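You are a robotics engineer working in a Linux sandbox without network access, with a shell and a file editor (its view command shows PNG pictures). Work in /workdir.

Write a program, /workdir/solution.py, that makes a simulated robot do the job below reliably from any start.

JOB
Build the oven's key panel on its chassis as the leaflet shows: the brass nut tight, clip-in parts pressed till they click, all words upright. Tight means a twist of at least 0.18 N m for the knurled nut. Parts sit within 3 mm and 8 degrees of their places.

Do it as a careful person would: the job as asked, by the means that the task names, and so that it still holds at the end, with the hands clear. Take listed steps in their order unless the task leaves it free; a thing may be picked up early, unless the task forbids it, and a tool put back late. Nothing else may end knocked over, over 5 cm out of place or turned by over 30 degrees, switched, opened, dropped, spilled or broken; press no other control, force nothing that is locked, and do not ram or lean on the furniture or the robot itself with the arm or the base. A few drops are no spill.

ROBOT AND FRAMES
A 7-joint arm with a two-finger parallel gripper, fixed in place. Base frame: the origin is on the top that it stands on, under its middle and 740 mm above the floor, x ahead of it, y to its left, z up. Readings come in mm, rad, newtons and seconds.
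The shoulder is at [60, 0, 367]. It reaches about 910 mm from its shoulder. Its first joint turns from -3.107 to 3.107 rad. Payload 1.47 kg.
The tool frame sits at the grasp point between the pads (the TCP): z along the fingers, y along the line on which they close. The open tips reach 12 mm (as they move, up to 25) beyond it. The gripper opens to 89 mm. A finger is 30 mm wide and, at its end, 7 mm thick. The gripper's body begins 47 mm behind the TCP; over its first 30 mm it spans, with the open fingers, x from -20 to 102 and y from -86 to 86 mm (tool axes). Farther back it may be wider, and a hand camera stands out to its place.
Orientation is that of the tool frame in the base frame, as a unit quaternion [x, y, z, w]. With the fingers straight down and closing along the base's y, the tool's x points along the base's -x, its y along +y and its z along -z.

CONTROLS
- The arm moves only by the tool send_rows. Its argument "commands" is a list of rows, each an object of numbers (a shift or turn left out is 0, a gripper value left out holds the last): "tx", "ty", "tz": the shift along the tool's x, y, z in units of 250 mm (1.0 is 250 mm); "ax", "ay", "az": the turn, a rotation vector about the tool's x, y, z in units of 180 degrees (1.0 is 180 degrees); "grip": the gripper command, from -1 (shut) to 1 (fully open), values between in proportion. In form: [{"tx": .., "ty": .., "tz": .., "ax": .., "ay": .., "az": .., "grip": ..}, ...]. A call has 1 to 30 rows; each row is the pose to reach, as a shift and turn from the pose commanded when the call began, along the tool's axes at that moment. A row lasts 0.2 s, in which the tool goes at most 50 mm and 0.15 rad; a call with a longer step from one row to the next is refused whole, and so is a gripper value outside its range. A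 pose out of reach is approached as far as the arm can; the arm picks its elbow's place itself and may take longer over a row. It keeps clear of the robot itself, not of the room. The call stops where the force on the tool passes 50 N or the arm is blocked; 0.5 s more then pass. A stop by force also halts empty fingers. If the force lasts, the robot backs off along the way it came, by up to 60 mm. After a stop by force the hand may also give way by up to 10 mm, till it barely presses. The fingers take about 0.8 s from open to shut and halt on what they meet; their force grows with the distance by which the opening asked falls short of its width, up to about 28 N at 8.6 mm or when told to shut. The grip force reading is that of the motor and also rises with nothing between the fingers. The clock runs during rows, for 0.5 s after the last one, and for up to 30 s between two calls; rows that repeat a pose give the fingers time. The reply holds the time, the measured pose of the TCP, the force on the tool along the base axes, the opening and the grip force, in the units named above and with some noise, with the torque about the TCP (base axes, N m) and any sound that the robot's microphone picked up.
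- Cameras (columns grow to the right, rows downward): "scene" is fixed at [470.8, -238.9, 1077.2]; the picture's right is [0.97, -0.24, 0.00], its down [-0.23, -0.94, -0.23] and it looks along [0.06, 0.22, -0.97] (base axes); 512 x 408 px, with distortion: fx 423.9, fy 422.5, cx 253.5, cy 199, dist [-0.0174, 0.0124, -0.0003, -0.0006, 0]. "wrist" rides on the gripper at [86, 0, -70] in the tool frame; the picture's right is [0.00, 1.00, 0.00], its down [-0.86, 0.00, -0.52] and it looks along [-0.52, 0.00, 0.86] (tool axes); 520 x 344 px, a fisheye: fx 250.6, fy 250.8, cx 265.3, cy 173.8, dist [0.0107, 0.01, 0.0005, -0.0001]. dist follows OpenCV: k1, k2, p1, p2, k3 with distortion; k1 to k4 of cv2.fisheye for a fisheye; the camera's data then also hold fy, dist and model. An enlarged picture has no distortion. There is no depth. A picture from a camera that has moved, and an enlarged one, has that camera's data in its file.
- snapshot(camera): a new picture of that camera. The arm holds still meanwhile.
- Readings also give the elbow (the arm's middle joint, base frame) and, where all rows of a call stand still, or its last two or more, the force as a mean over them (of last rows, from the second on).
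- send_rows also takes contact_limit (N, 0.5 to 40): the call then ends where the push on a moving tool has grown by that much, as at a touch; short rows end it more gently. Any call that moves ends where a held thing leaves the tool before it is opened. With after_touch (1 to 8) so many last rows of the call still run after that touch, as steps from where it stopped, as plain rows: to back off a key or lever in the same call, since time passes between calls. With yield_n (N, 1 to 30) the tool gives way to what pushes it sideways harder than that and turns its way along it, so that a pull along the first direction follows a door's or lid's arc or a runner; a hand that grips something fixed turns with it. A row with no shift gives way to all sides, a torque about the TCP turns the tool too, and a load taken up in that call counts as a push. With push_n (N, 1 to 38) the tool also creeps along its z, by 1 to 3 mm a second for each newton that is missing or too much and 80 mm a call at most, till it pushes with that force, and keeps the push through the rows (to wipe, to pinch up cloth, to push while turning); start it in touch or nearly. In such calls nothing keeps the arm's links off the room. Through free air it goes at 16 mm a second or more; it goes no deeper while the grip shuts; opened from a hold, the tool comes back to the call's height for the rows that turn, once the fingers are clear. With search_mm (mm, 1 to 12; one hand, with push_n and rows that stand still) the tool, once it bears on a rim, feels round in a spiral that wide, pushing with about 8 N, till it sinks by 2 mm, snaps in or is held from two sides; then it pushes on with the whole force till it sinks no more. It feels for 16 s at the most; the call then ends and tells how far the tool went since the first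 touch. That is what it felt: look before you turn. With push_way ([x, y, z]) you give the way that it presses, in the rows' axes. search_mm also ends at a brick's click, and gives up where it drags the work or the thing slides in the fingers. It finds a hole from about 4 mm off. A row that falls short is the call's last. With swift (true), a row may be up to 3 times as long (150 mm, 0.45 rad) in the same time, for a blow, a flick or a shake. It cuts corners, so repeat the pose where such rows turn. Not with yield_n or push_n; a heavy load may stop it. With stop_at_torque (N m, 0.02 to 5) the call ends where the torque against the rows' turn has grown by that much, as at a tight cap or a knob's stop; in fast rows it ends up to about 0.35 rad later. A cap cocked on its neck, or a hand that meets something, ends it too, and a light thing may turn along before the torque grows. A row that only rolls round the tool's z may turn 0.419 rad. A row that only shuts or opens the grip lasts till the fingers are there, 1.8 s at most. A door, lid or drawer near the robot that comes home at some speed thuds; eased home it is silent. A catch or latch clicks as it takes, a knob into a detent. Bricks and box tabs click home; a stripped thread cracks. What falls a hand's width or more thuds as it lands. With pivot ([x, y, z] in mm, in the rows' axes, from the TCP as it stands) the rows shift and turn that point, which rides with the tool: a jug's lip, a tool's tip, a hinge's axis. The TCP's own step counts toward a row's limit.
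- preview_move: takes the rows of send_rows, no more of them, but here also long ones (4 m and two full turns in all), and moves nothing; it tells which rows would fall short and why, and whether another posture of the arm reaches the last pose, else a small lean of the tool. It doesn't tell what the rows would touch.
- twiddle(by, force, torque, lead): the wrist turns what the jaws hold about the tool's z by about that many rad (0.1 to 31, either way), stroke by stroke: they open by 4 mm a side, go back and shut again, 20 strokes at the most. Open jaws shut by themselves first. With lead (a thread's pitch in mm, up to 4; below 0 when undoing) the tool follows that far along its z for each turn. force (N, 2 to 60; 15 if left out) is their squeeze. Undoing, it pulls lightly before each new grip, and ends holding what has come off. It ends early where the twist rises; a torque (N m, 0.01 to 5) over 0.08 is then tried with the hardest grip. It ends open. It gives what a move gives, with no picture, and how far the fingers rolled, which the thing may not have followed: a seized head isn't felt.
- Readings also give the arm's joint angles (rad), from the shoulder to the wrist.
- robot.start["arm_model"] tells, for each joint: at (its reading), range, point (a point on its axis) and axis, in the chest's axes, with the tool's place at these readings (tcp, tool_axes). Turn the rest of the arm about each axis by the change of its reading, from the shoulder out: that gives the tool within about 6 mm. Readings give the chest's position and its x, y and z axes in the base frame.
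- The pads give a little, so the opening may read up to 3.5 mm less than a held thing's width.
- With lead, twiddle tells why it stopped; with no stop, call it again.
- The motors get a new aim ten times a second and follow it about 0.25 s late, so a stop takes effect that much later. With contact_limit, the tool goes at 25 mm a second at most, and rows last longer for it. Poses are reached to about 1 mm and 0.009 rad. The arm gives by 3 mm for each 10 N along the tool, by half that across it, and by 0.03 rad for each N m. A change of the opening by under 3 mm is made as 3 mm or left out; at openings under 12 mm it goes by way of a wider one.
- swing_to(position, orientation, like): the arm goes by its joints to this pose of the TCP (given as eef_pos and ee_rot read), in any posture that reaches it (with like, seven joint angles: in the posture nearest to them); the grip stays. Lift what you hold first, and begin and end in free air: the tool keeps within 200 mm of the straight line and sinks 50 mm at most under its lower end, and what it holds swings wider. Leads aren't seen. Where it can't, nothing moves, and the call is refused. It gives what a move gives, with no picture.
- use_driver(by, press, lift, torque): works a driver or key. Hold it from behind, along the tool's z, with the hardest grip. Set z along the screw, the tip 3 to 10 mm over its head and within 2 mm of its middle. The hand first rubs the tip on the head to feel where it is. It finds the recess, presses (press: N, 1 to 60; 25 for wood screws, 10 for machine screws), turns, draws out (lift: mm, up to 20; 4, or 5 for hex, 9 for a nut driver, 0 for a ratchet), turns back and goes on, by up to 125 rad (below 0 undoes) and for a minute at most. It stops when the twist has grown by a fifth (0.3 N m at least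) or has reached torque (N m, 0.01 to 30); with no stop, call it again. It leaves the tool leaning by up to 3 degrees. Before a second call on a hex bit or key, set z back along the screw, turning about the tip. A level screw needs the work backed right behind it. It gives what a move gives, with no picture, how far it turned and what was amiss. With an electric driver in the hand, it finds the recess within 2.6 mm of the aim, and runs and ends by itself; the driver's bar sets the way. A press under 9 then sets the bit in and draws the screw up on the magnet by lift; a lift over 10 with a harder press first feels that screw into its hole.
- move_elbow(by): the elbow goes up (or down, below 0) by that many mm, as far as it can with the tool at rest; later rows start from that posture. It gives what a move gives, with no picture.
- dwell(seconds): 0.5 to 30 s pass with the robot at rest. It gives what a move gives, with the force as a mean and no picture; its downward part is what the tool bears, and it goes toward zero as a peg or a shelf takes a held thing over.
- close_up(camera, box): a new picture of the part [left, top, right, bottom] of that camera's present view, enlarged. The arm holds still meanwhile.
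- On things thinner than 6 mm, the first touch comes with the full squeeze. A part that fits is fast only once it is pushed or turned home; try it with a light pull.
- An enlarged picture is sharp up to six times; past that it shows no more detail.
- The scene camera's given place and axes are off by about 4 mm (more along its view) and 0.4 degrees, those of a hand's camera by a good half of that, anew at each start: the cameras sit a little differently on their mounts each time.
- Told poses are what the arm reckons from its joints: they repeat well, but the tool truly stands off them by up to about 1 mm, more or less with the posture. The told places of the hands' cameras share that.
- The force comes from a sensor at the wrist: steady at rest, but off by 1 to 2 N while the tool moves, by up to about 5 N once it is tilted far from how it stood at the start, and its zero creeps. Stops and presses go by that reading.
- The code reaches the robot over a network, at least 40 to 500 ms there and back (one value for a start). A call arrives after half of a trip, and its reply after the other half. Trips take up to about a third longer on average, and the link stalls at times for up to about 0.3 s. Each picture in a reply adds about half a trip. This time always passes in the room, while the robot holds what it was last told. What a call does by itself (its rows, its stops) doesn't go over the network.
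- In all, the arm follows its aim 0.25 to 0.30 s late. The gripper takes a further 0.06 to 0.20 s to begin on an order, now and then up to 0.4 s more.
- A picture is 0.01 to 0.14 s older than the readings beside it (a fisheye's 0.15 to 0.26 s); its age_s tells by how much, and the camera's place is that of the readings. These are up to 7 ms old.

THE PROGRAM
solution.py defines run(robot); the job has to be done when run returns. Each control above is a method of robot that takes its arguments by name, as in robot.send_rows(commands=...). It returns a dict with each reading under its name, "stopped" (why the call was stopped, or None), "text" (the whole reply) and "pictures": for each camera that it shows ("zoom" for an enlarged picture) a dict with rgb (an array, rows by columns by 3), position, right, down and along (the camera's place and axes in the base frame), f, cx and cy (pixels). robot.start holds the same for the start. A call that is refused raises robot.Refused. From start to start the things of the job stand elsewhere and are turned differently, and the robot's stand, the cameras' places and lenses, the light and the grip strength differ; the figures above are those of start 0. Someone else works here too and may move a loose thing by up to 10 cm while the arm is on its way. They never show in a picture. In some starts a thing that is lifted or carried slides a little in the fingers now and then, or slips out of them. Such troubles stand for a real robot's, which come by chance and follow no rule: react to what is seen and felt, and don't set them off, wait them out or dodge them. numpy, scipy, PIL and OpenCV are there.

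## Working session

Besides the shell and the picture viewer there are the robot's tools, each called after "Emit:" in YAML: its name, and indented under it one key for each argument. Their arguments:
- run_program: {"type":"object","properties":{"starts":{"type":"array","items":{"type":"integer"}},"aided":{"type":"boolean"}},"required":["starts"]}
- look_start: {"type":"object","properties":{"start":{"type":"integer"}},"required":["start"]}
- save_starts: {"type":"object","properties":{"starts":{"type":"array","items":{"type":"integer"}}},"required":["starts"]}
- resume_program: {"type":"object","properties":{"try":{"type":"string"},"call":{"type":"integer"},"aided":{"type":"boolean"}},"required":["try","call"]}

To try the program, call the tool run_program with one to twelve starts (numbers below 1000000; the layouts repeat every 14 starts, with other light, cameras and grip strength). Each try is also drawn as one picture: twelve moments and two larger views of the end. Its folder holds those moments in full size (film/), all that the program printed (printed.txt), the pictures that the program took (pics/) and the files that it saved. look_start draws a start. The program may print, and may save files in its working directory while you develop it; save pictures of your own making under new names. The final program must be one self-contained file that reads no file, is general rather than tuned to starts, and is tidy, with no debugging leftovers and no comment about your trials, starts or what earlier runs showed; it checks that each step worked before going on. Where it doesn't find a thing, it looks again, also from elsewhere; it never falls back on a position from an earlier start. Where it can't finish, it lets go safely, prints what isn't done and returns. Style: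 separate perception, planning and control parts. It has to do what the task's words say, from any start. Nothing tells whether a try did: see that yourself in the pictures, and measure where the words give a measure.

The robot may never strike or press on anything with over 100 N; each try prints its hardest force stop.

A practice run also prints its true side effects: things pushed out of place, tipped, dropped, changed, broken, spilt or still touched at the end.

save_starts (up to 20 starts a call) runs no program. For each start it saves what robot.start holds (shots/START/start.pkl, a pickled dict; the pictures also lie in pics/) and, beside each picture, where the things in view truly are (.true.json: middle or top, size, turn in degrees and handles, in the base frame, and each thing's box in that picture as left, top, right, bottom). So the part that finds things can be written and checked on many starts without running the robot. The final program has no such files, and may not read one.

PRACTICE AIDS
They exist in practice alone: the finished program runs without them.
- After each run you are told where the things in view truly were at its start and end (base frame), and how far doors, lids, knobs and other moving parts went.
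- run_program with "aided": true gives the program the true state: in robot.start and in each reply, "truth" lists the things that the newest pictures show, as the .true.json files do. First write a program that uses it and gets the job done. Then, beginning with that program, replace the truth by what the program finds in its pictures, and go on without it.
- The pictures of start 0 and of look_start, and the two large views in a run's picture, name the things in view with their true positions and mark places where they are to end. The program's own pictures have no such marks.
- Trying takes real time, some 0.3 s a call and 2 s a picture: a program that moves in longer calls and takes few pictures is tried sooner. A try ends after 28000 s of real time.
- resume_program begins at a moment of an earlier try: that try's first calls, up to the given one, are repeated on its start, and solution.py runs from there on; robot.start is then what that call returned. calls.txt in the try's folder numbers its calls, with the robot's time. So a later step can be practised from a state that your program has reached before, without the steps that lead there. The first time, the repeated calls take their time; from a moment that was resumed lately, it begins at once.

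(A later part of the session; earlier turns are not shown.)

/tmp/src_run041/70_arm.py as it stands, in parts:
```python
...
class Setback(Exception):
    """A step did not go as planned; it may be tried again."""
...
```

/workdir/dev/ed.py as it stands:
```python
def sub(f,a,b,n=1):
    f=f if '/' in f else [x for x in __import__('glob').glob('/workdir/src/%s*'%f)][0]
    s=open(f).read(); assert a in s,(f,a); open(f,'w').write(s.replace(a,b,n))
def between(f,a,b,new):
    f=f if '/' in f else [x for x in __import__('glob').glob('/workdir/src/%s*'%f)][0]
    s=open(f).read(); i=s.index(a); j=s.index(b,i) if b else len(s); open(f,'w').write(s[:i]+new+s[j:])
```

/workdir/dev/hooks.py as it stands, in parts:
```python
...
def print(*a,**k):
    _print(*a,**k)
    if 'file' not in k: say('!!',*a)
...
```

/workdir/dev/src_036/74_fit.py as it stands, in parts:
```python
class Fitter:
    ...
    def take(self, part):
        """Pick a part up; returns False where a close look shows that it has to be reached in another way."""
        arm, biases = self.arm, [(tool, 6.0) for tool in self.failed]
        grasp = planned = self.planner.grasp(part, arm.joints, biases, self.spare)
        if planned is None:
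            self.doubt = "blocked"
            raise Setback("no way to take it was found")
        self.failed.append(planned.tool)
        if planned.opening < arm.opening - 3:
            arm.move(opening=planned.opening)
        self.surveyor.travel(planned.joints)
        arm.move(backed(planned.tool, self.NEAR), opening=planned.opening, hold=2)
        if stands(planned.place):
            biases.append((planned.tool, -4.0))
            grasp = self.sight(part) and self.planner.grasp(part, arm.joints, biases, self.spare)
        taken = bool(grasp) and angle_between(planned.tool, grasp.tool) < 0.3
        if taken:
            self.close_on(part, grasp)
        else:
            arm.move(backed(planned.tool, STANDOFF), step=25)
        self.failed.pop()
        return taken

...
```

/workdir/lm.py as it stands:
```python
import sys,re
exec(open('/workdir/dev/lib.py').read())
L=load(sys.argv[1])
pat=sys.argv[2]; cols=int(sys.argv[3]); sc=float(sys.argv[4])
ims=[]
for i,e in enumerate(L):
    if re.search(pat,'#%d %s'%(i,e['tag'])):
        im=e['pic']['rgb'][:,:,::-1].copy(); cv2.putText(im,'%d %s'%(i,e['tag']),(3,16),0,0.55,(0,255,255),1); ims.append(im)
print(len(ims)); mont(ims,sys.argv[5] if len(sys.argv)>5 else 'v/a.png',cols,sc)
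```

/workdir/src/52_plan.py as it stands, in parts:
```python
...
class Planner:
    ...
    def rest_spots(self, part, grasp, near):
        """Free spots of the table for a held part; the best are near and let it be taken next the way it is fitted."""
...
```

Emit:
run_program:
  starts: [130,134,135,136]

```text
start 130: the program ran to its end; ended at 512 s after 199 calls; force stops 0; side effects: none; picture: runs/042_start130/film.png
truly, at the start (base frame, mm): scale ring middle [305.0, -63.0, 4.0], turned -76.0 degrees; coil spring middle [408.0, 120.0, 7.0], turned 35.0 degrees; coil spring middle [277.0, -158.0, 7.0], turned -96.0 degrees; display board middle [323.0, 122.0, 8.0], turned -83.0 degrees; display cover middle [375.0, 16.0, 10.0], turned 179.0 degrees; switch board middle [177.0, 184.0, 6.0], turned -130.0 degrees; key frame middle [220.0, 39.0, 9.0], turned 97.0 degrees; thaw key cap middle [771.0, 2.0, 8.0], turned 77.0 degrees; power key cap middle [772.0, 57.0, 8.0], turned -110.0 degrees; timer key cap middle [847.0, 3.0, 8.0], turned -72.0 degrees; minus key cap middle [741.0, 163.0, 8.0], turned -131.0 degrees; plate key cap middle [800.0, -138.0, 8.0], turned -73.0 degrees; plus key cap middle [673.0, -152.0, 8.0], turned -141.0 degrees; round beeper middle [599.0, -62.0, 7.0], turned -109.0 degrees; knurled nut middle [583.0, 196.0, 5.0], turned -146.0 degrees; timer knob middle [680.0, -38.0, 11.0], turned 68.0 degrees
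truly, at the end (base frame, mm): scale ring middle [305.0, -63.0, 4.0], turned -76.0 degrees; coil spring middle [408.0, 120.0, 7.0], turned 35.0 degrees; coil spring middle [277.0, -158.0, 7.0], turned -96.0 degrees; display board middle [500.0, 115.0, 32.0], turned 0.0 degrees; display cover middle [375.0, 16.0, 10.0], turned 179.0 degrees; switch board middle [500.0, 47.0, 30.0], turned 0.0 degrees; key frame middle [220.0, 39.0, 9.0], turned 97.0 degrees; thaw key cap middle [771.0, 2.0, 8.0], turned 77.0 degrees; power key cap middle [772.0, 57.0, 8.0], turned -110.0 degrees; timer key cap middle [847.0, 3.0, 8.0], turned -72.0 degrees; minus key cap middle [741.0, 163.0, 8.0], turned -131.0 degrees; plate key cap middle [800.0, -138.0, 8.0], turned -73.0 degrees; plus key cap middle [673.0, -152.0, 8.0], turned -141.0 degrees; round beeper middle [599.0, -62.0, 7.0], turned -109.0 degrees; knurled nut middle [583.0, 196.0, 5.0], turned -146.0 degrees; timer knob middle [680.0, -38.0, 11.0], turned 68.0 degrees
switch board fitted
display board fitted

start 134: the program ran to its end; ended at 411 s after 180 calls; force stops 0; side effects: none; picture: runs/042_start134/film.png
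truly, at the start (base frame, mm): scale ring middle [861.0, 30.0, 4.0], turned 84.0 degrees; coil spring middle [598.0, 247.0, 7.0], turned -44.0 degrees; coil spring middle [242.0, 66.0, 7.0], turned -180.0 degrees; display board middle [410.0, 32.0, 8.0], turned -113.0 degrees; display cover middle [222.0, 147.0, 10.0], turned -6.0 degrees; switch board middle [379.0, -65.0, 6.0], turned -127.0 degrees; key frame middle [217.0, 268.0, 9.0], turned -148.0 degrees; thaw key cap middle [502.0, 245.0, 8.0], turned 13.0 degrees; power key cap middle [748.0, 100.0, 8.0], turned 105.0 degrees; timer key cap middle [642.0, 278.0, 8.0], turned -24.0 degrees; minus key cap middle [822.0, 127.0, 8.0], turned -17.0 degrees; plate key cap middle [676.0, -60.0, 8.0], turned 85.0 degrees; plus key cap middle [775.0, 25.0, 8.0], turned -155.0 degrees; round beeper middle [353.0, -133.0, 7.0], turned 16.0 degrees; knurled nut middle [711.0, 42.0, 5.0], turned 32.0 degrees; timer knob middle [660.0, 117.0, 11.0], turned 70.0 degrees
truly, at the end (base frame, mm): scale ring middle [861.0, 30.0, 4.0], turned 84.0 degrees; coil spring middle [598.0, 247.0, 7.0], turned -44.0 degrees; coil spring middle [242.0, 66.0, 7.0], turned -180.0 degrees; display board middle [550.0, 165.0, 32.0], turned 0.0 degrees; display cover middle [222.0, 147.0, 10.0], turned -6.0 degrees; switch board middle [550.0, 97.0, 30.0], turned 180.0 degrees; key frame middle [217.0, 268.0, 9.0], turned -148.0 degrees; thaw key cap middle [502.0, 245.0, 8.0], turned 13.0 degrees; power key cap middle [748.0, 100.0, 8.0], turned 105.0 degrees; timer key cap middle [642.0, 278.0, 8.0], turned -24.0 degrees; minus key cap middle [822.0, 127.0, 8.0], turned -17.0 degrees; plate key cap middle [676.0, -60.0, 8.0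], turned 85.0 degrees; plus key cap middle [775.0, 25.0, 8.0], turned -155.0 degrees; round beeper middle [353.0, -133.0, 7.0], turned 16.0 degrees; knurled nut middle [711.0, 42.0, 5.0], turned 32.0 degrees; timer knob middle [660.0, 117.0, 11.0], turned 70.0 degrees
switch board fitted
display board fitted

start 135: the program ran to its end; ended at 440 s after 191 calls; force stops 0; side effects: none; picture: runs/042_start135/film.png
truly, at the start (base frame, mm): scale ring middle [742.0, 180.0, 4.0], turned 160.0 degrees; coil spring middle [214.0, 212.0, 7.0], turned -117.0 degrees; coil spring middle [294.0, 61.0, 7.0], turned 71.0 degrees; display board middle [380.0, 216.0, 8.0], turned -18.0 degrees; display cover middle [242.0, 291.0, 10.0], turned 14.0 degrees; switch board middle [413.0, 124.0, 6.0], turned 55.0 degrees; key frame middle [285.0, 162.0, 9.0], turned -99.0 degrees; thaw key cap middle [774.0, -23.0, 8.0], turned 48.0 degrees; power key cap middle [436.0, -42.0, 8.0], turned -42.0 degrees; timer key cap middle [568.0, -47.0, 8.0], turned -71.0 degrees; minus key cap middle [813.0, 27.0, 8.0], turned 88.0 degrees; plate key cap middle [772.0, 301.0, 8.0], turned 168.0 degrees; plus key cap middle [726.0, -9.0, 8.0], turned -169.0 degrees; round beeper middle [489.0, 269.0, 7.0], turned 169.0 degrees; knurled nut middle [821.0, 167.0, 5.0], turned -43.0 degrees; timer knob middle [741.0, 55.0, 11.0], turned -76.0 degrees
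truly, at the end (base frame, mm): scale ring middle [742.0, 180.0, 4.0], turned 160.0 degrees; coil spring middle [214.0, 212.0, 7.0], turned -117.0 degrees; coil spring middle [294.0, 61.0, 7.0], turned 71.0 degrees; display board middle [550.0, 215.0, 32.0], turned 0.0 degrees; display cover middle [242.0, 291.0, 10.0], turned 14.0 degrees; switch board middle [550.0, 147.0, 30.0], turned 0.0 degrees; key frame middle [285.0, 162.0, 9.0], turned -99.0 degrees; thaw key cap middle [774.0, -23.0, 8.0], turned 48.0 degrees; power key cap middle [436.0, -42.0, 8.0], turned -42.0 degrees; timer key cap middle [568.0, -47.0, 8.0], turned -71.0 degrees; minus key cap middle [813.0, 27.0, 8.0], turned 88.0 degrees; plate key cap middle [772.0, 301.0, 8.0], turned 168.0 degrees; plus key cap middle [726.0, -9.0, 8.0], turned -169.0 degrees; round beeper middle [489.0, 269.0, 7.0], turned 169.0 degrees; knurled nut middle [821.0, 167.0, 5.0], turned -43.0 degrees; timer knob middle [741.0, 55.0, 11.0], turned -76.0 degrees
switch board: it is not where it was seen
switch board: no free spot was found to set it down
switch board fitted
display board: its print can't be read
display board fitted

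start 136: the program ran to its end; ended at 430 s after 203 calls; force stops 0; side effects: none; picture: runs/042_start136/film.png
truly, at the start (base frame, mm): scale ring middle [598.0, 277.0, 4.0], turned 169.0 degrees; coil spring middle [668.0, 341.0, 7.0], turned -51.0 degrees; coil spring middle [694.0, 114.0, 7.0], turned -144.0 degrees; display board middle [637.0, 52.0, 8.0], turned 119.0 degrees; display cover middle [893.0, 62.0, 10.0], turned 99.0 degrees; switch board middle [837.0, 214.0, 6.0], turned -106.0 degrees; key frame middle [718.0, 177.0, 9.0], turned 171.0 degrees; thaw key cap middle [219.0, 109.0, 8.0], turned -179.0 degrees; power key cap middle [221.0, 232.0, 8.0], turned -72.0 degrees; timer key cap middle [401.0, 55.0, 8.0], turned -101.0 degrees; minus key cap middle [371.0, 159.0, 8.0], turned 55.0 degrees; plate key cap middle [236.0, 184.0, 8.0], turned -9.0 degrees; plus key cap middle [281.0, 103.0, 8.0], turned -13.0 degrees; round beeper middle [764.0, 95.0, 7.0], turned -163.0 degrees; knurled nut middle [324.0, 241.0, 5.0], turned -59.0 degrees; timer knob middle [150.0, 252.0, 11.0], turned 9.0 degrees
truly, at the end (base frame, mm): scale ring middle [598.0, 277.0, 4.0], turned 169.0 degrees; coil spring middle [668.0, 341.0, 7.0], turned -51.0 degrees; coil spring middle [694.0, 114.0, 7.0], turned -144.0 degrees; display board middle [500.0, 35.0, 32.0], turned 180.0 degrees; display cover middle [893.0, 62.0, 10.0], turned 99.0 degrees; switch board middle [500.0, 103.0, 30.0], turned 0.0 degrees; key frame middle [718.0, 177.0, 9.0], turned 171.0 degrees; thaw key cap middle [219.0, 109.0, 8.0], turned -179.0 degrees; power key cap middle [221.0, 232.0, 8.0], turned -72.0 degrees; timer key cap middle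 [401.0, 55.0, 8.0], turned -101.0 degrees; minus key cap middle [371.0, 159.0, 8.0], turned 55.0 degrees; plate key cap middle [236.0, 184.0, 8.0], turned -9.0 degrees; plus key cap middle [281.0, 103.0, 8.0], turned -13.0 degrees; round beeper middle [764.0, 95.0, 7.0], turned -163.0 degrees; knurled nut middle [324.0, 241.0, 5.0], turned -59.0 degrees; timer knob middle [150.0, 252.0, 11.0], turned 9.0 degrees
switch board fitted
display board fitted
```

```bash
cd /workdir; for d in runs/042_*; do echo "#### $d"; grep -E "== trial|pick |flipped|^look_for|  hunt|!!|touch|STOP" $d/trace.txt | grep -v "feel.*STOP" | cut -c1-150; done; sed -n '/== trial switch/,/== trial disp/p' runs/042_start135/trace.txt | grep -v "swing_to\|dwell\|close_up" | cut -c1-170 | head -60
```

```text
#### runs/042_start130
== trial switch board
  pick -20 land -20 tilt 0 (47, 47) at [177.24 183.04  -0.09]
  >> touch [-135.16 -168.39  -24.48] [ 0.1 -0.1  0.7] []
  pick -30 land 74 tilt 104 (47, 48) at [ 365.15 -121.72    0.  ]
  >> touch [ 252.81 -161.48   11.67] [0.3 0.  1.5] []
flipped True
  hunt switch board 4 at [739.52 -77.76  18.  ] q 0.65 True centre [742.06 -83.97   6.25] up [ 0.  0. -1.]
look_for switch board [742.06 -83.97  12.5 ] up [ 0.  0. -1.] True
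  pick -30 land 74 tilt 76 (47, 48) at [742.06 -83.97  12.5 ]
  >> touch [155.05   7.55  10.29] [-0.4  0.   1.3] []
  hunt switch board 4 at [649.71  27.4   18.  ] q 0.82 True centre [650.06  33.2    6.25] up [-0. -0.  1.]
look_for switch board [650.06  33.2    0.  ] up [-0. -0.  1.] True
  pick 0 land 0 tilt 0 (47, 47) at [650.18  33.41   0.  ]
  >> touch [-0.23 -0.44  2.81] [-0.8  0.8  0.1] []
!! switch board fitted
== trial display board
  pick -30 land 74 tilt 104 (28, 29) at [322.56 120.62  -0.04]
  >> touch [181.22 -19.48  10.68] [ 0.3 -0.3  0.7] ['snap']
flipped True
  hunt display board 4 at [664.77  57.38  18.  ] q 0.56 False centre [665.38  61.89   8.2 ] up [-0. -0. -1.]
look_for display board [665.38  61.89  16.4 ] up [-0. -0. -1.] False
  pick -30 land 74 tilt 76 (28, 29) at [665.38  61.89  16.4 ]
  >> touch [174.71 -48.95   5.67] [-0.1 -0.2  0.8] ['snap']
  hunt display board 4 at [664.74  42.38  18.  ] q 0.91 True centre [664.37  44.08   8.2 ] up [-0.  0.  1.]
look_for display board [664.37  44.08   0.  ] up [-0.  0.  1.] True
  pick 0 land 0 tilt 0 (28, 28) at [664.58  43.94   0.  ]
  >> touch [-0.09  0.03  1.22] [ 0.1 -0.2  0.8] []
!! display board fitted
#### runs/042_start134
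== trial switch board
  pick -30 land 74 tilt 104 (47, 48) at [378.74 -65.66  -0.08]
  >> touch [-165.34 -147.23   13.08] [-0.6 -0.2  1.7] []
flipped True
  hunt switch board 4 at [399.85 -86.35  18.  ] q 0.65 True centre [399.06 -82.67   6.25] up [-0. -0. -1.]
look_for switch board [399.06 -82.67  12.5 ] up [-0. -0. -1.] True
  pick 60 land -42 tilt 78 (47, 48) at [399.06 -82.67  12.5 ]
  >> touch [-138.46   29.97   10.43] [-0.3  0.   0.7] []
  hunt switch board 4 at [400.05 153.65  18.  ] q 0.82 True centre [401.79 149.05   6.25] up [-0. -0.  1.]
look_for switch board [401.79 149.05   0.  ] up [-0. -0.  1.] True
  pick 0 land 0 tilt 0 (47, 47) at [402.15 149.37   0.  ]
  >> touch [-0.2   0.29  1.3 ] [0.1 0.4 1.1] []
!! switch board fitted
== trial display board
  pick -30 land 74 tilt 104 (28, 29) at [411.08  34.11  -0.19]
  >> touch [-124.87 -151.45    9.16] [ 0.  -0.3  1.2] ['snap']
flipped True
  hunt display board 4 at [429.9  -26.37  18.  ] q 0.66 False centre [430.   -22.89   8.2 ] up [-0.  0. -1.]
look_for display board [430.   -22.89  16.4 ] up [-0.  0. -1.] False
  pick 60 land -42 tilt 78 (28, 29) at [430.   -22.89  16.4 ]
  >> touch [-138.46 -150.74    7.08] [ 0.  -0.1  1. ] ['snap']
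  hunt display board 4 at [414.92 -11.36  18.  ] q 1.01 True centre [414.57 -10.31   8.2 ] up [-0. -0.  1.]
look_for display board [414.57 -10.31   0.  ] up [-0. -0.  1.] True
  pick 0 land 0 tilt 0 (28, 28) at [414.77 -10.37   0.  ]
  >> touch [-0.31  0.33  1.29] [-0.5 -0.2  0.6] []
!! display board fitted
#### runs/042_start135
== trial switch board
!! switch board: it is not where it was seen
look_for switch board [339.11  58.58   0.09] up [0. 0. 1.] True
  pick -30 land 74 tilt 104 (47, 48) at [339.92  57.16   0.09]
!! switch board: no free spot was found to set it down
  >> touch [-209.85  -88.42  -21.54] [-0.1  0.6  0.5] []
flipped False
  hunt switch board 4 at [413.34 122.87  18.  ] q 0.87 True centre [340.29  57.55   6.25] up [ 0. -0.  1.]
  hunt switch board 4 at [340.29  57.55  18.  ] q 0.85 True centre [340.56  57.37   6.25] up [0. 0. 1.]
look_for switch board [340.56  57.37   0.  ] up [0. 0. 1.] True
  pick 0 land 0 tilt 0 (47, 47) at [340.39  57.04   0.  ]
  >> touch [-0.47  0.16  2.69] [-0.9  0.4 -0.5] []
!! switch board fitted
== trial display board
!! display board: its print can't be read
  hunt display board 4 at [380.65 215.46  18.  ] q 1.00 True centre [380.39 215.09   8.2 ] up [-0.  0.  1.]
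look_for display board [380.39 215.09   0.  ] up [-0.  0.  1.] True
  pick -30 land 70 tilt 100 (28, 29) at [383.92 213.66   0.  ]
  >> touch [-208.78   66.21    5.74] [-0.1  0.2  1.1] ['snap']
flipped True
  hunt display board 4 at [370.12 248.08  18.  ] q 0.59 False centre [368.54 249.66   8.2 ] up [-0.  0. -1.]
look_for display board [368.54 249.66  16.4 ] up [-0.  0. -1.] False
  pick 60 land -42 tilt 78 (28, 29) at [368.54 249.66  16.4 ]
  >> touch [-147.38   14.33    7.34] [0.2 0.  1.2] ['snap']
  hunt display board 4 at [385.12 248.05  18.  ] q 1.00 True centre [387.69 245.26   8.2 ] up [-0.  0.  1.]
look_for display board [387.69 245.26   0.  ] up [-0.  0.  1.] True
  pick 0 land 0 tilt 0 (28, 28) at [387.4  245.38   0.  ]
  >> touch [0.25 0.14 1.07] [-0.1  0.5  1.3] []
!! display board fitted
#### runs/042_start136
== trial switch board
  pick 53 land 53 tilt 0 (72, 72) at [836.18 213.99  -0.19]
  >> touch [240.5  -86.43 -24.03] [0.1 0.2 1. ] []
  pick 60 land -42 tilt 102 (72, 73) at [740.31  15.75   0.  ]
  >> touch [-142.18  229.05    1.5 ] [-0.1  0.   0.9] []
flipped True
  hunt switch board 4 at [364.92 301.52  18.  ] q 0.65 True centre [363.6  307.82   6.25] up [-0. -0. -1.]
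look_for switch board [363.6  307.82  12.5 ] up [-0. -0. -1.] True
  pick 60 land -42 tilt 78 (72, 73) at [363.6  307.82  12.5 ]
  >> touch [-138.84  216.95   -2.42] [ 0.3 -0.6  0.8] []
  hunt switch board 4 at [364.92 301.52  18.  ] q 0.82 True centre [364.64 303.97   6.25] up [-0.  0.  1.]
look_for switch board [364.64 303.97   0.  ] up [-0.  0.  1.] True
  pick 0 land 0 tilt 0 (47, 47) at [364.94 304.02   0.  ]
  >> touch [0.05 0.05 1.37] [-0.5  0.1  1. ] []
!! switch board fitted
== trial display board
  pick -30 land 74 tilt 104 (28, 29) at [637.5   52.51  -0.07]
  >> touch [-264.99  267.79   10.25] [-0.5  0.1  1.4] ['snap']
flipped True
  hunt display board 4 at [274.92 301.65  18.  ] q 0.66 False centre [271.83 300.76   8.2 ] up [ 0.  0. -1.]
look_for display board [271.83 300.76  16.4 ] up [ 0.  0. -1.] False
  pick 60 land -42 tilt 78 (28, 29) at [271.83 300.76  16.4 ]
  >> touch [-198.78  266.42    7.04] [0.5 0.2 1.3] ['snap']
  hunt display board 4 at [274.92 301.65  18.  ] q 0.94 True centre [273.99 301.68   8.2 ] up [-0. -0.  1.]
look_for display board [273.99 301.68   0.  ] up [-0. -0.  1.] True
  pick 0 land 0 tilt 0 (28, 28) at [273.88 301.67   0.  ]
  >> touch [0.23 0.19 2.21] [-0.4 -0.1  0.2] []
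!! display board fitted
== trial switch board
 40 send_rows put_aside/take t=96.3 p=[744.1, 112.6, 354.5] F=[-0.2, 0.2, 0.0] T=[-0.03, -0.03, -0.01] o=54.8 g=0 
 42 send_rows put_aside/take t=101.2 p=[393.8, 95.4, 51.5] F=[0.0, 0.2, 0.0] T=[-0.04, -0.01, -0.02] o=54.8 g=0 
  sight switch board  q -0.01 True [ 0.09 -0.27] 0.6 at [413.42 122.6   -0.16]
!! switch board: it is not where it was seen
 44 send_rows persist/withdraw t=103.6 p=[393.3, 95.2, 126.8] F=[-0.1, 0.3, -0.3] T=[-0.03, -0.03, -0.02] o=54.8 g=0 
 45 send_rows look_for/look_for t=105.2 p=[393.6, 95.2, 126.7] F=[0.0, 0.3, -0.2] T=[-0.02, -0.02, -0.01] o=88.8 g=0 
look_for switch board [339.11  58.58   0.09] up [0. 0. 1.] True
 49 send_rows put_aside/take t=117.8 p=[414.1, 123.0, 326.3] F=[-0.3, 0.2, 0.3] T=[-0.03, -0.03, -0.01] o=54.8 g=0 
 51 send_rows put_aside/take t=121.5 p=[353.2, 78.1, 51.9] F=[-0.3, 0.1, 0.4] T=[0.01, -0.05, 0.02] o=54.8 g=0 
  sight switch board  q 0.84 True [ 0.81 -1.42] -0.1 at [339.92  57.16   0.09]
  pick -30 land 74 tilt 104 (47, 48) at [339.92  57.16   0.09]
grasp switch board direct False cost 22.1 open 55 [ 0.44  0.35  0.    2.36 -0.31  0.92 -0.25]
 53 send_rows take/close_on t=125.2 p=[345.7, 65.1, 28.6] F=[-0.1, 0.1, 0.1] T=[0.0, -0.01, 0.01] o=54.8 g=0 
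 54 send_rows take/close_on t=127.2 p=[345.9, 65.4, 28.9] F=[-0.2, 0.0, 0.6] T=[0.03, -0.03, 0.01] o=46.7 g=28 
 55 send_rows take/close_on t=128.4 p=[346.1, 65.8, 43.5] F=[-0.2, 0.2, 0.0] T=[-0.02, -0.02, 0.02] o=46.7 g=28 
!! switch board: no free spot was found to set it down
 56 send_rows persist/withdraw t=131.7 p=[346.2, 65.7, 118.9] F=[0.0, 0.1, -0.2] T=[-0.02, 0.0, 0.01] o=46.7 g=28 
 57 send_rows give_up/feel t=140.2 p=[345.9, 65.7, 59.1] F=[0.2, 0.5, 0.1] T=[-0.05, 0.01, 0.01] o=46.7 g=28 
 58 send_rows give_up/feel t=144.2 p=[346.0, 66.2, 31.3] F=[-0.1, 0.7, 0.3] T=[-0.04, -0.01, 0.03] o=46.7 g=28 STOP 
  >> touch [-209.85  -88.42  -21.54] [-0.1  0.6  0.5] []
 59 send_rows persist/give_up t=146.0 p=[345.9, 66.2, 31.3] F=[-0.1, 0.4, 0.2] T=[-0.03, -0.02, 0.03] o=50.8 g=0 
flipped False
== state 0 switch board call 59
 60 send_rows look_for/look_for t=147.7 p=[345.9, 66.2, 31.2] F=[-0.1, 0.4, 0.2] T=[-0.04, -0.01, 0.03] o=88.8 g=0 
  hunt switch board 4 at [413.34 122.87  18.  ] q 0.87 True centre [340.29  57.55   6.25] up [ 0. -0.  1.]
  hunt switch board 4 at [340.29  57.55  18.  ] q 0.85 True centre [340.56  57.37   6.25] up [0. 0. 1.]
look_for switch board [340.56  57.37   0.  ] up [0. 0. 1.] True
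 85 send_rows persist/take t=206.2 p=[334.9, 59.7, 134.7] F=[0.2, 0.1, 0.2] T=[-0.03, 0.02, -0.01] o=56.7 g=0 
 87 send_rows persist/take t=211.1 p=[340.0, 56.9, 52.3] F=[0.1, 0.4, 0.2] T=[-0.07, 0.01, 0.0] o=56.7 g=0 
  sight switch board  q 0.84 True [-0.17 -0.33] 0.0 at [340.39  57.04   0.  ]
  pick 0 land 0 tilt 0 (47, 47) at [340.39  57.04   0.  ]
grasp switch board direct True cost -3.9 open 57 [ 0.2  -0.01  0.    2.9  -0.    0.25 -0.75]
 89 send_rows take/close_on t=213.9 p=[340.9, 57.0, 25.9] F=[-0.1, 0.5, 0.2] T=[-0.09, -0.01, -0.01] o=56.7 g=0 
 90 send_rows take/close_on t=215.8 p=[340.6, 57.0, 26.1] F=[-0.1, 0.6, 0.4] T=[-0.11, -0.02, 0.0] o=46.7 g=28 
 92 send_rows take/close_on t=217.4 p=[340.1, 56.7, 40.6] F=[0.0, 0.7, -0.3] T=[-0.12, 0.0, 0.0] o=46.7 g=28 
  carry (15, '237 mm', 'top 40') [ 0.2   0.3   0.    2.85 -0.01 -0.01 -0.74]
 93 send_rows line_up/carry t=222.2 p=[549.6, 146.4, 65.7] F=[-0.4, 0.8, -0.3] T=[-0.13, -0.07, -0.01] o=46.7 g=28 
  base 0.84 0.17 [ 0.21 -0.21 -0.03]
 95 send_rows insert/enter t=224.5 p=[550.4, 146.2, 59.5] F=[0.2, 0.3, 0.3] T=[-0.06, 0.01, 0.0] o=46.7 g=28 
 96 send_rows enter/feel t=226.5 p=[549.6, 146.5, 52.8] F=[-0.7, 0.7, -0.2] T=[-0.08, 0.04, -0.01] o=46.7 g=28 STOP 
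  >> touch [-0.47  0.16  2.69] [-0.9  0.4 -0.5] []
 97 send_rows enter/press t=228.3 p=[548.9, 146.1, 51.0] F=[2.7, 0.9, 2.4] T=[-0.01, 0.0, -0.03] o=46.7 g=28 
  >> press 7 [-1.01 -0.14  0.89] [2.5 0.6 2.1] []
 98 send_rows click/press t=230.1 p=[549.0, 146.1, 50.7] F=[-0.5, -0.1, 12.2] T=[-0.02, 0.11, -0.01] o=46.7 g=28 
  >> press 14 [-0.86 -0.09  0.59] [-0.7 -0.4 11.9] []
 99 send_rows click/press t=231.8 p=[549.1, 146.4, 49.9] F=[2.6, 1.6, 14.9] T=[0.0, 0.18, -0.01] o=46.7 g=28 ['heard: snap']
  >> press 19 [-0.71  0.21 -0.21] [ 2.4  1.3 14.6] ['snap']
100 send_rows let_go/press t=234.0 p=[549.2, 146.4, 49.9] F=[-0.1, 0.2, 5.4] T=[0.11, -0.06, 0.03] o=46.7 g=27 
  >> press 2 [-0.71  0.21 -0.21] [-0.3 -0.1  5.1] ['snap']
101 send_rows insert/let_go t=235.6 p=[549.0, 146.3, 49.7] F=[0.1, 0.6, 0.1] T=[-0.09, 0.01, -0.01] o=51.6 g=0 
102 send_rows insert/let_go t=237.4 p=[549.9, 146.1, 95.2] F=[0.0, 0.3, -0.1] T=[-0.06, 0.01, 0.0] o=51.6 g=0 
  done 0.92 1.00 [ 0.22 -0.03  0.33] [-0.03  0.02  0.17]
104 send_rows insert/confirm t=238.9 p=[549.6, 146.4, 125.9] F=[0.2, 0.5, 0.4] T=[-0.1, 0.03, -0.02] o=51.6 g=0 
!! switch board fitted
== trial display board
```

```bash
cd /workdir; python3 - <<'E'
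exec(open('dev/ed.py').read())
sub('74','''        self.failed.append(planned.tool)
''','''        self.failed.append(planned.tool)
        if not planned.direct and next(self.planner.rest_spots(part, planned, planned.place[:3, 3]), None) is None:
            raise Setback("there is no spot to set it down if it is taken that way")
''')
E
grep -h "^look_for" runs/*/trace.txt | grep " up " | python3 -c "
import sys,re,collections
c=collections.defaultdict(collections.Counter)
for l in sys.stdin:
    m=re.match(r'look_for (.*?) \[.*up \[(.*?)\]',l); u=[float(x) for x in m[2].split()]
    c[m[1]]['up' if u[2]>.95 else 'down' if u[2]<-.95 else 'side' if abs(u[2])<.1 else 'tilt']+=1
for k,v in c.items(): print(k,dict(v))"; python3 lm.py 008 'ring' 4 0.6; python3 lm.py 033_start100 'ring' 4 0.6 | tail -3
```

```text
black cap {'up': 11, 'side': 3, 'down': 2}
key frame {'up': 14, 'tilt': 1, 'down': 1}
switch board {'up': 26, 'down': 3}
scale ring {'up': 32, 'side': 2, 'tilt': 1}
orange cap {'side': 5, 'up': 14, 'down': 1}
white cap {'up': 14}
START key {'up': 17, 'down': 1, 'side': 1}
display board {'up': 23, 'down': 4}
right spring {'up': 43, 'side': 2}
display cover {'down': 1, 'up': 8, 'tilt': 1}
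purple cap {'up': 10, 'side': 1, 'tilt': 1}
STOP key {'up': 21, 'side': 2}
timer knob {'up': 23, 'down': 2, 'side': 3, 'tilt': 3}
beeper {'side': 7, 'up': 16, 'down': 2, 'tilt': 1}
yellow cap {'up': 10, 'side': 1}
left spring {'up': 27, 'side': 4}
knurled nut {'side': 10, 'up': 31}
OPEN key {'up': 33, 'side': 1, 'tilt': 4, 'down': 1}
blue cap {'up': 12, 'side': 2, 'down': 1}
0
18Traceback (most recent call last):
  File "/workdir/lm.py", line 9, in <module>
    print(len(ims)); mont(ims,sys.argv[5] if len(sys.argv)>5 else 'v/a.png',cols,sc)
                     ~~~~^^^^^^^^^^^^^^^^^^^^^^^^^^^^^^^^^^^^^^^^^^^^^^^^^^^^^^^^^^^
  File "/workdir/mont.py", line 5, in mont
    h=max(i.shape[0] for i in ims); w=max(i.shape[1] for i in ims)
ValueError: max() iterable argument is empty
```

View /workdir/v/a.png

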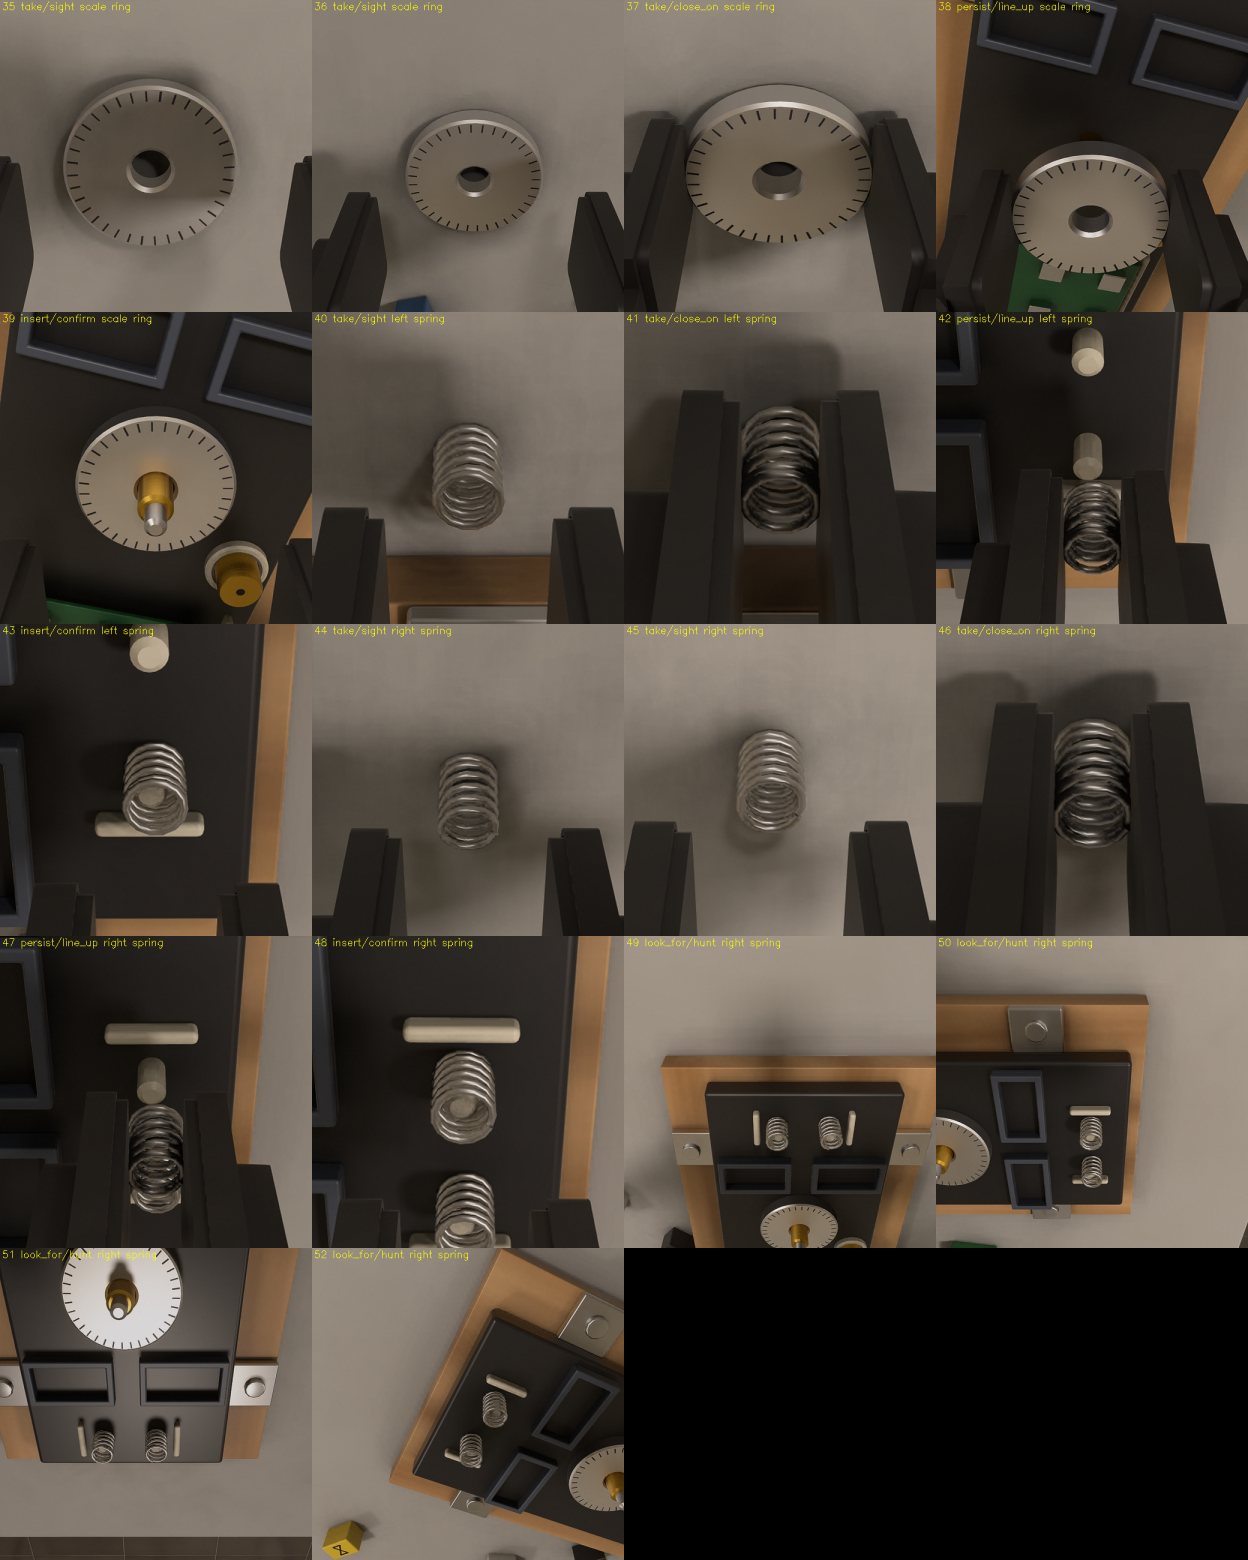

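```bash
cd /workdir; cat src/34*.py; grep -n "def flat" -A16 src/30*; sed -n '/^class Part/,/^def /p' src/20*; grep -n "def hole_mark" -B14 -A10 src/20*; grep -H "^look_for scale ring" runs/*/trace.txt | grep -v "up \[ *-\?0\.  *-\?0\.  *1\. *\]" | grep " up " | cut -c1-150
```

```text
ON_TABLE = (4, 4, 0.5, 0.002, 0.002, 0.08)


def levelled(chassis):
    return flat_pose(*chassis[:2, 3], PLATE_HEIGHT, yaw_of(chassis))


def find_chassis(shape, view):
    """The chassis in a wide view, found by its dark plate between two strips of wood."""
    xs, ys = np.arange(250, 800, 3.0), np.arange(-520, 480, 3.0)
    flat, shown = view.flat(flat_pose(0, 0, 13), xs, ys)
    warmth = (flat[..., 0] - flat[..., 2]) / (flat.sum(2) + 60) * shown
    x, y = np.meshgrid(*[np.arange(-53, 54) * 3.0] * 2)
    best = []
    for yaw in np.radians(np.arange(-90, 90, 5)):
        across, along = np.abs(x * np.cos(yaw) + y * np.sin(yaw)), np.abs(y * np.cos(yaw) - x * np.sin(yaw))
        strips = (across > 50) & (across < 69) & (along < 138)
        others = (across < 85) & (along < 152) & ~strips
        match = cv2.filter2D(warmth, -1, strips / strips.sum() - others / others.sum())
        row, column = np.unravel_index(np.argmax(match), match.shape)
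        best.append((match[row, column], xs[column], ys[row], yaw))
    _, x, y, yaw = max(best)
    fits = []
    for flip in (0, np.pi):
        guesses = [flat_pose(x, y, PLATE_HEIGHT, yaw + flip + turn) for turn in np.radians(np.arange(-6, 7, 1.5))]
        for guess in search(shape, view, guesses, grid(80, 2.0), 1.0, count=4):
            fits.append(refine(shape, [view], guess, ON_TABLE, rounds=((3, 2), (2, 1))))
    best = max(fits, key=lambda fit: fit.score * fit.seen)
    return Fit(levelled(best.pose), best.score, best.seen)


def find_sheet(sheet, view, chassis):
    """The leaflet or the key card, which lean back behind the chassis; a fit scores less if little of it is seen."""
    shape, middle, reach, angle = sheet
    x, y, _ = apply(chassis, (*middle, 0))
    turns = yaw_of(chassis) + np.radians(np.arange(-angle, angle + 1, 3))
    guesses = [flat_pose(x, y, 0, turn) @ SHEET_LEAN for turn in turns]
    fits = []
    for guess in search(shape, view, guesses, grid(reach, 6), 2.5, count=8):
        guesses = [flat_pose(*guess[:3, 3], yaw_of(guess) + turn) @ SHEET_LEAN for turn in np.radians(np.arange(-3, 4))]
        guess = search(shape, view, guesses, grid(10, 2), 1.0)[0]
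        fit = refine(shape, [view], guess, (3, 2, 2, 0.02, 0.02, 0.01), rounds=((3, 2), (2, 1.5)))
        fits.append(Fit(fit.pose, fit.score * min(2 * fit.seen, 1), fit.seen))
    return max(fits, key=lambda fit: fit.score)


def silhouette(view, shape, place, grow=0.0):
    """The pixels that a shape's solids cover."""
    mask = np.zeros(view.rgb.shape[:2], np.uint8)
    camera = inverse(view.pose) @ place
    for low, high in shape.boxes:
        points = apply(camera, list(itertools.product(*np.linspace(low - grow, high + grow, 7).T)))
        points = points[points[:, 2] > 0.2 * np.linalg.norm(points, axis=1)]
        if len(points) > 2:
            cv2.fillConvexPoly(mask, cv2.convexHull(view.pixels(points).astype(np.int32)), 1)
    return mask


def table_colour(view, chassis):
    """The table's colour beside the chassis."""
    flat, shown = view.flat(chassis @ pose((0, 0, -PLATE_HEIGHT)), np.arange(85, 300, 3.0), np.arange(-130, 130, 3.0))
    return np.median(flat[shown], axis=0)


def table_edge(view, chassis):
    """Where the table ends in front of the chassis, as a y of the chassis' frame."""
    ys = np.arange(-420.0, -145.0)
    flat, shown = view.flat(chassis @ pose((0, 0, -PLATE_HEIGHT)), np.arange(-100, 200, 4.0), ys, view.shade)
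    steps = np.linalg.norm(ndimage.gaussian_filter1d(flat, 2.0, axis=0, order=1), axis=2) * shown
    return ys[np.argmax(np.median(steps, axis=1))]


def colour_misses(part, colours, table, steps):
    """How far colours are from a part's own, given that light and glare vary."""
    seen, best = colours / table, np.inf
    glare = np.linspace(0, 2, steps).reshape((-1,) + (1,) * seen.ndim)
    for gain in np.geomspace(0.35, 2.6, steps):
        miss = np.minimum(np.hypot(gain * np.array(part.colour), glare), 250 / table) - seen
        miss = 2.5 * np.linalg.norm(miss, axis=-1) / (seen.mean(-1) + 0.5) + 0.18 * glare[..., 0]
        best = np.minimum(best, miss.min(0) + 0.25 * np.log(gain) ** 2)
    return best


def surface_miss(part, view, place, table):
    """How unlike the part the picture is where it is posed: in colour, and for a spring in the glint of its coils."""
    pixels = view.project(apply(place, part.body.outline(-1.9, part.body.deck - 0.5, 1.5)))
    pixels = pixels[view.shows(pixels)]
    if len(pixels) < 6:
        return 0.5
    miss = 0.6 * max(float(colour_misses(part, np.median(view.sample(pixels), axis=0), table, 32)) - 0.12, 0)
    if part.body.coiled:
        scale, grey = view.pixels_per_mm(place[:3, 3]), view.shade.mean(2)
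        detail = cv2.GaussianBlur(grey, (0, 0), max(0.25 * scale, 0.7)) - cv2.GaussianBlur(grey, (0, 0), 0.8 * scale)
        inside = np.concatenate([part.body.outline(grow, z) for grow in (-3.5, -2, -0.7) for z in (4.5, 9, 13)])
        glint = np.percentile(np.abs(view.sample(view.project(apply(place, inside)), detail)), 30)
        miss += 0.3 * (0.7 - min(glint / 0.12, 1))
    return miss


def mark_match(mark, view, place, height):
    """How well a mark at some height on a part matches the picture as it is posed, and turned by half a turn."""
    rows, columns = mark.shape
    xs, ys = ((np.arange(count + 8) - (count + 7) / 2) / MARK_SCALE for count in (columns, rows))
    flat = view.flat(place @ pose(height * UP), xs, ys)[0].mean(2)
    flat -= cv2.GaussianBlur(flat, (0, 0), 3 * MARK_SCALE)
    mark = cv2.GaussianBlur(mark, (0, 0), 0.3 * MARK_SCALE)
    mark -= cv2.GaussianBlur(mark, (0, 0), 3 * MARK_SCALE)
    contrast = flat[6:-6, 6:-6].std()
    clear = contrast / np.hypot(contrast, 2.0)
    return [clear * cv2.matchTemplate(np.ascontiguousarray(image), mark, cv2.TM_CCOEFF_NORMED).max()
            for image in (flat, flat[::-1, ::-1])]


@dataclass
class Sighting:
    part: Part
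    pose: np.ndarray
    quality: float    # about 0.7 for a good sight of the right part, under 0.35 for a wrong one
    legible: bool     # its print, if it has one, was read

    @property
    def sure(self):
        return self.legible and self.quality > 0.45


def judge(part, view, fit, table):
    """Whether a fitted shape is this part, with its pose turned the way its print reads."""
    quality = fit.score * min(1.0, fit.seen / 0.8) - surface_miss(part, view, fit.pose, table)
    if part.mark is None:
        return Sighting(part, fit.pose, quality, True)
    upright, turned = mark_match(part.mark, view, fit.pose, part.body.size[2])
    legible = max(upright, turned) > 0.58 and (abs(upright - turned) > 0.15 or not part.worded)
    place = fit.pose @ flat_pose(0, 0, 0, np.pi) if legible and part.worded and turned > upright else fit.pose
    return Sighting(part, place, quality + 0.3 * (min(max(upright, turned), 0.7) - 0.6), legible)


def disc(radius):
    return cv2.getStructuringElement(cv2.MORPH_ELLIPSE, (2 * radius + 1,) * 2)


def things_on_table(view, xs, ys, table, covers):
    """A map of what differs from the table, less the known things."""
    plane = flat_pose(0, 0, 8)
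    known = sum(silhouette(view, shape, place, 1.0) for shape, place in covers + view.hand).astype(np.float32)
    flat, shown = view.flat(plane, xs, ys, cv2.GaussianBlur(view.rgb, (0, 0), 1.0))
    known = (view.flat(plane, xs, ys, known)[0] > 0) | ~shown
    sharp = np.linalg.norm(view.flat(plane, xs, ys, view.grain(0.5))[0], axis=2)
    light = (flat / table).mean(2)
    tint = np.linalg.norm(flat / table - light[..., None], axis=2) / (light + 0.1)
    bare = (tint < 0.12) & (light > 0.55) & (sharp < 0.25)
    things = cv2.morphologyEx((~bare & ~known).astype(np.uint8), cv2.MORPH_CLOSE, disc(2))
    holes, _ = ndimage.label(things == 0)
    things[np.bincount(holes.ravel())[holes] < 2000] = 1
    return cv2.morphologyEx(things * ~known, cv2.MORPH_OPEN, disc(2))


def find_parts(view, parts, scene, covers, region):
    """All that the view shows of these parts, standing on the table within a region (x0, y0, x1, y1)."""
    xs, ys, table = np.arange(region[0], region[2], 1.0), np.arange(region[1], region[3], 1.0), scene.table
    things = things_on_table(view, xs, ys, table, covers)
    on_table = scene.from_edge(np.dstack([*np.meshgrid(xs, ys), np.zeros(things.shape)])) > 6
    sightings = []
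    for body in sorted({part.body for part in parts}, key=lambda body: -body.size[0] * body.size[1]):
        room = (cv2.distanceTransform(things, cv2.DIST_L2, 5) > 0.3 * body.size[1]) & on_table
        labels, count = ndimage.label(room)
        step = 1 if body.size[0] < 15 else 2
        turns = [0.0] if body.round else np.arange(0, np.pi, min(5.0 / body.size[0], 0.2))
        for label in range(1, count + 1):
            rows, columns = np.nonzero(labels[::step, ::step] == label)
            if not 0 < len(rows) < 8000:
                continue
            spots = np.c_[xs[::step][columns], ys[::step][rows], 0 * rows]
            middle = spots.mean(0)
            guesses = [flat_pose(*middle, turn) for turn in turns]
            wanted = 2 + len(rows) * step ** 2 // 500
            for guess in search(body.shape, view, guesses, spots - middle, step, covers, wanted):
                fit = refine(body.shape, [view], guess, ON_TABLE, covers, ((4, 2), (3, 1.5), (2, 1)))
                seen = [judge(part, view, fit, table) for part in parts if part.body is body]
                sightings += [sighting for sighting in seen if sighting.quality > 0.25]
                if max(sighting.quality for sighting in seen) > (0.52 if body.size[0] > 30 else 0.65):
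                    outline = apply(fit.pose, body.outline(-1.0))[:, :2] - region[:2]
                    cv2.fillConvexPoly(things, cv2.convexHull(outline.astype(np.int32)), 0)
    return sightings


def overlap(body, place, other, its_place):
    """Whether two standing bodies claim the same piece of table."""
    def reaches_into(a, A, b, B):
        local = apply(inverse(B) @ A, np.r_[a.outline(-3.0), [(0, 0, 0)]])[:, :2]
        half = np.array(b.size[:2]) / 2
        return (np.linalg.norm(local, axis=1) < half[0] if b.round else (np.abs(local) < half).all(1)).any()
    return reaches_into(body, place, other, its_place) or reaches_into(other, its_place, body, place)


def assign(sightings):
    """One sighting for each part, the surest first; a small thing inside a large one is part of that."""
    rank = lambda sighting: sighting.quality + 0.1 * np.log(sighting.part.body.size[0] / 20) + 0.1 * sighting.legible
    chosen = {}
    for new in sorted(sightings, key=rank, reverse=True):
        clashes = (overlap(new.part.body, new.pose, old.part.body, old.pose) for old in chosen.values())
        if new.part not in chosen and not any(clashes):
            chosen[new.part] = new
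    return chosen
65:    def flat(self, plane, xs, ys, image=None):
66-        """The picture as it falls on the plane z = 0 of a pose, with a row for each y, and where it has pixels."""
67-        x, y = np.meshgrid(xs, ys)
68-        pixels = self.project(apply(plane, np.dstack([x, y, 0 * x])))
69-        return self.sample(pixels, image), self.shows(pixels, 1)
70-
71-    def edge_pixels(self, edges, in_camera):
72-        """Middles, half spans and outward normals of edge pieces in the picture."""
73-        middle = self.pixels(apply(in_camera, edges.points))
74-        span = self.pixels(apply(in_camera, edges.points + edges.span)) - middle
75-        normal = unit(span[:, ::-1] * (1, -1))
76-        outward = self.pixels(apply(in_camera, edges.points + 0.3 * edges.out)) - middle
77-        return middle, span, normal * np.where((normal * outward).sum(1) < 0, -1.0, 1.0)[:, None]
78-
79-
80-class Matches:
81-    """For each edge piece, the few steps in colour that the picture shows across it."""
class Part:
    name: str
    body: Body
    colour: tuple              # red, green and blue, with the table's grey as one
    seat: tuple                # its origin on the chassis when it is home
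    mark: np.ndarray = None    # what is printed on its top
    worded: bool = False
    joint: str = "clip"        # or "thread", or "rest" for a part that only lies on its place
    turn: float = 0.0          # heading of the hand on the chassis while a round part is fitted


MARK_SCALE = 4    # pixels of a mark to the mm


def stroke_mark(size, strokes, width, light=True):
94-
95-
96-MARK_SCALE = 4    # pixels of a mark to the mm
97-
98-
99-def stroke_mark(size, strokes, width, light=True):
100-    """A printed sign, drawn from strokes; rows run with y."""
101-    fine = 8 * MARK_SCALE
102-    image = np.zeros((size[1] * fine, size[0] * fine), np.uint8)
103-    lines = [np.round((np.array(stroke) + np.array(size) / 2) * fine).astype(np.int32) for stroke in strokes]
104-    cv2.polylines(image, lines, False, 255, int(width * fine))
105-    return cv2.resize(image, None, fx=1 / 8, fy=1 / 8, interpolation=cv2.INTER_AREA) * np.float32(1 if light else -1)
106-
107-
108:def hole_mark(diameter):
109-    return stroke_mark((int(diameter) + 6,) * 2, [[(0, -0.05), (0, 0.05)]], diameter, light=False)
110-
111-
112-LETTERS = {
113-    "S": [[(1, .8), (.75, 1), (.25, 1), (0, .78), (.2, .56), (.8, .44), (1, .22), (.75, 0), (.25, 0), (0, .2)]],
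114-    "T": [[(0, 1), (1, 1)], [(.5, 1), (.5, 0)]],
115-    "O": [[(0, .3), (0, .7), (.28, 1), (.72, 1), (1, .7), (1, .3), (.72, 0), (.28, 0), (0, .3)]],
116-    "P": [[(0, 0), (0, 1), (.75, 1), (1, .8), (1, .6), (.75, .4), (0, .4)]],
117-    "A": [[(0, 0), (.5, 1), (1, 0)], [(.15, .3), (.85, .3)]],
118-    "R": [[(0, 0), (0, 1), (.7, 1), (.92, .82), (.92, .62), (.7, .45), (0, .45)], [(.55, .45), (1, 0)]],
runs/021_start46/trace.txt:look_for scale ring [411.15 -44.49   6.98] up [ 0.28 -0.    0.96] True
runs/021_start48/trace.txt:look_for scale ring [526.49  56.63  28.62] up [ 0.17 -0.    0.99] True
runs/022_start45/trace.txt:look_for scale ring [522.92  65.79  23.  ] up [1. 0. 0.] True
runs/022_start55/trace.txt:look_for scale ring [638.8  -62.58   7.12] up [ 0.28 -0.    0.96] True
runs/025_start86/trace.txt:look_for scale ring [585.17  26.58   8.13] up [ 0.32 -0.    0.95] True
runs/038_start96/trace.txt:look_for scale ring [119.1  203.73  23.  ] up [ 1. -0.  0.] True
```

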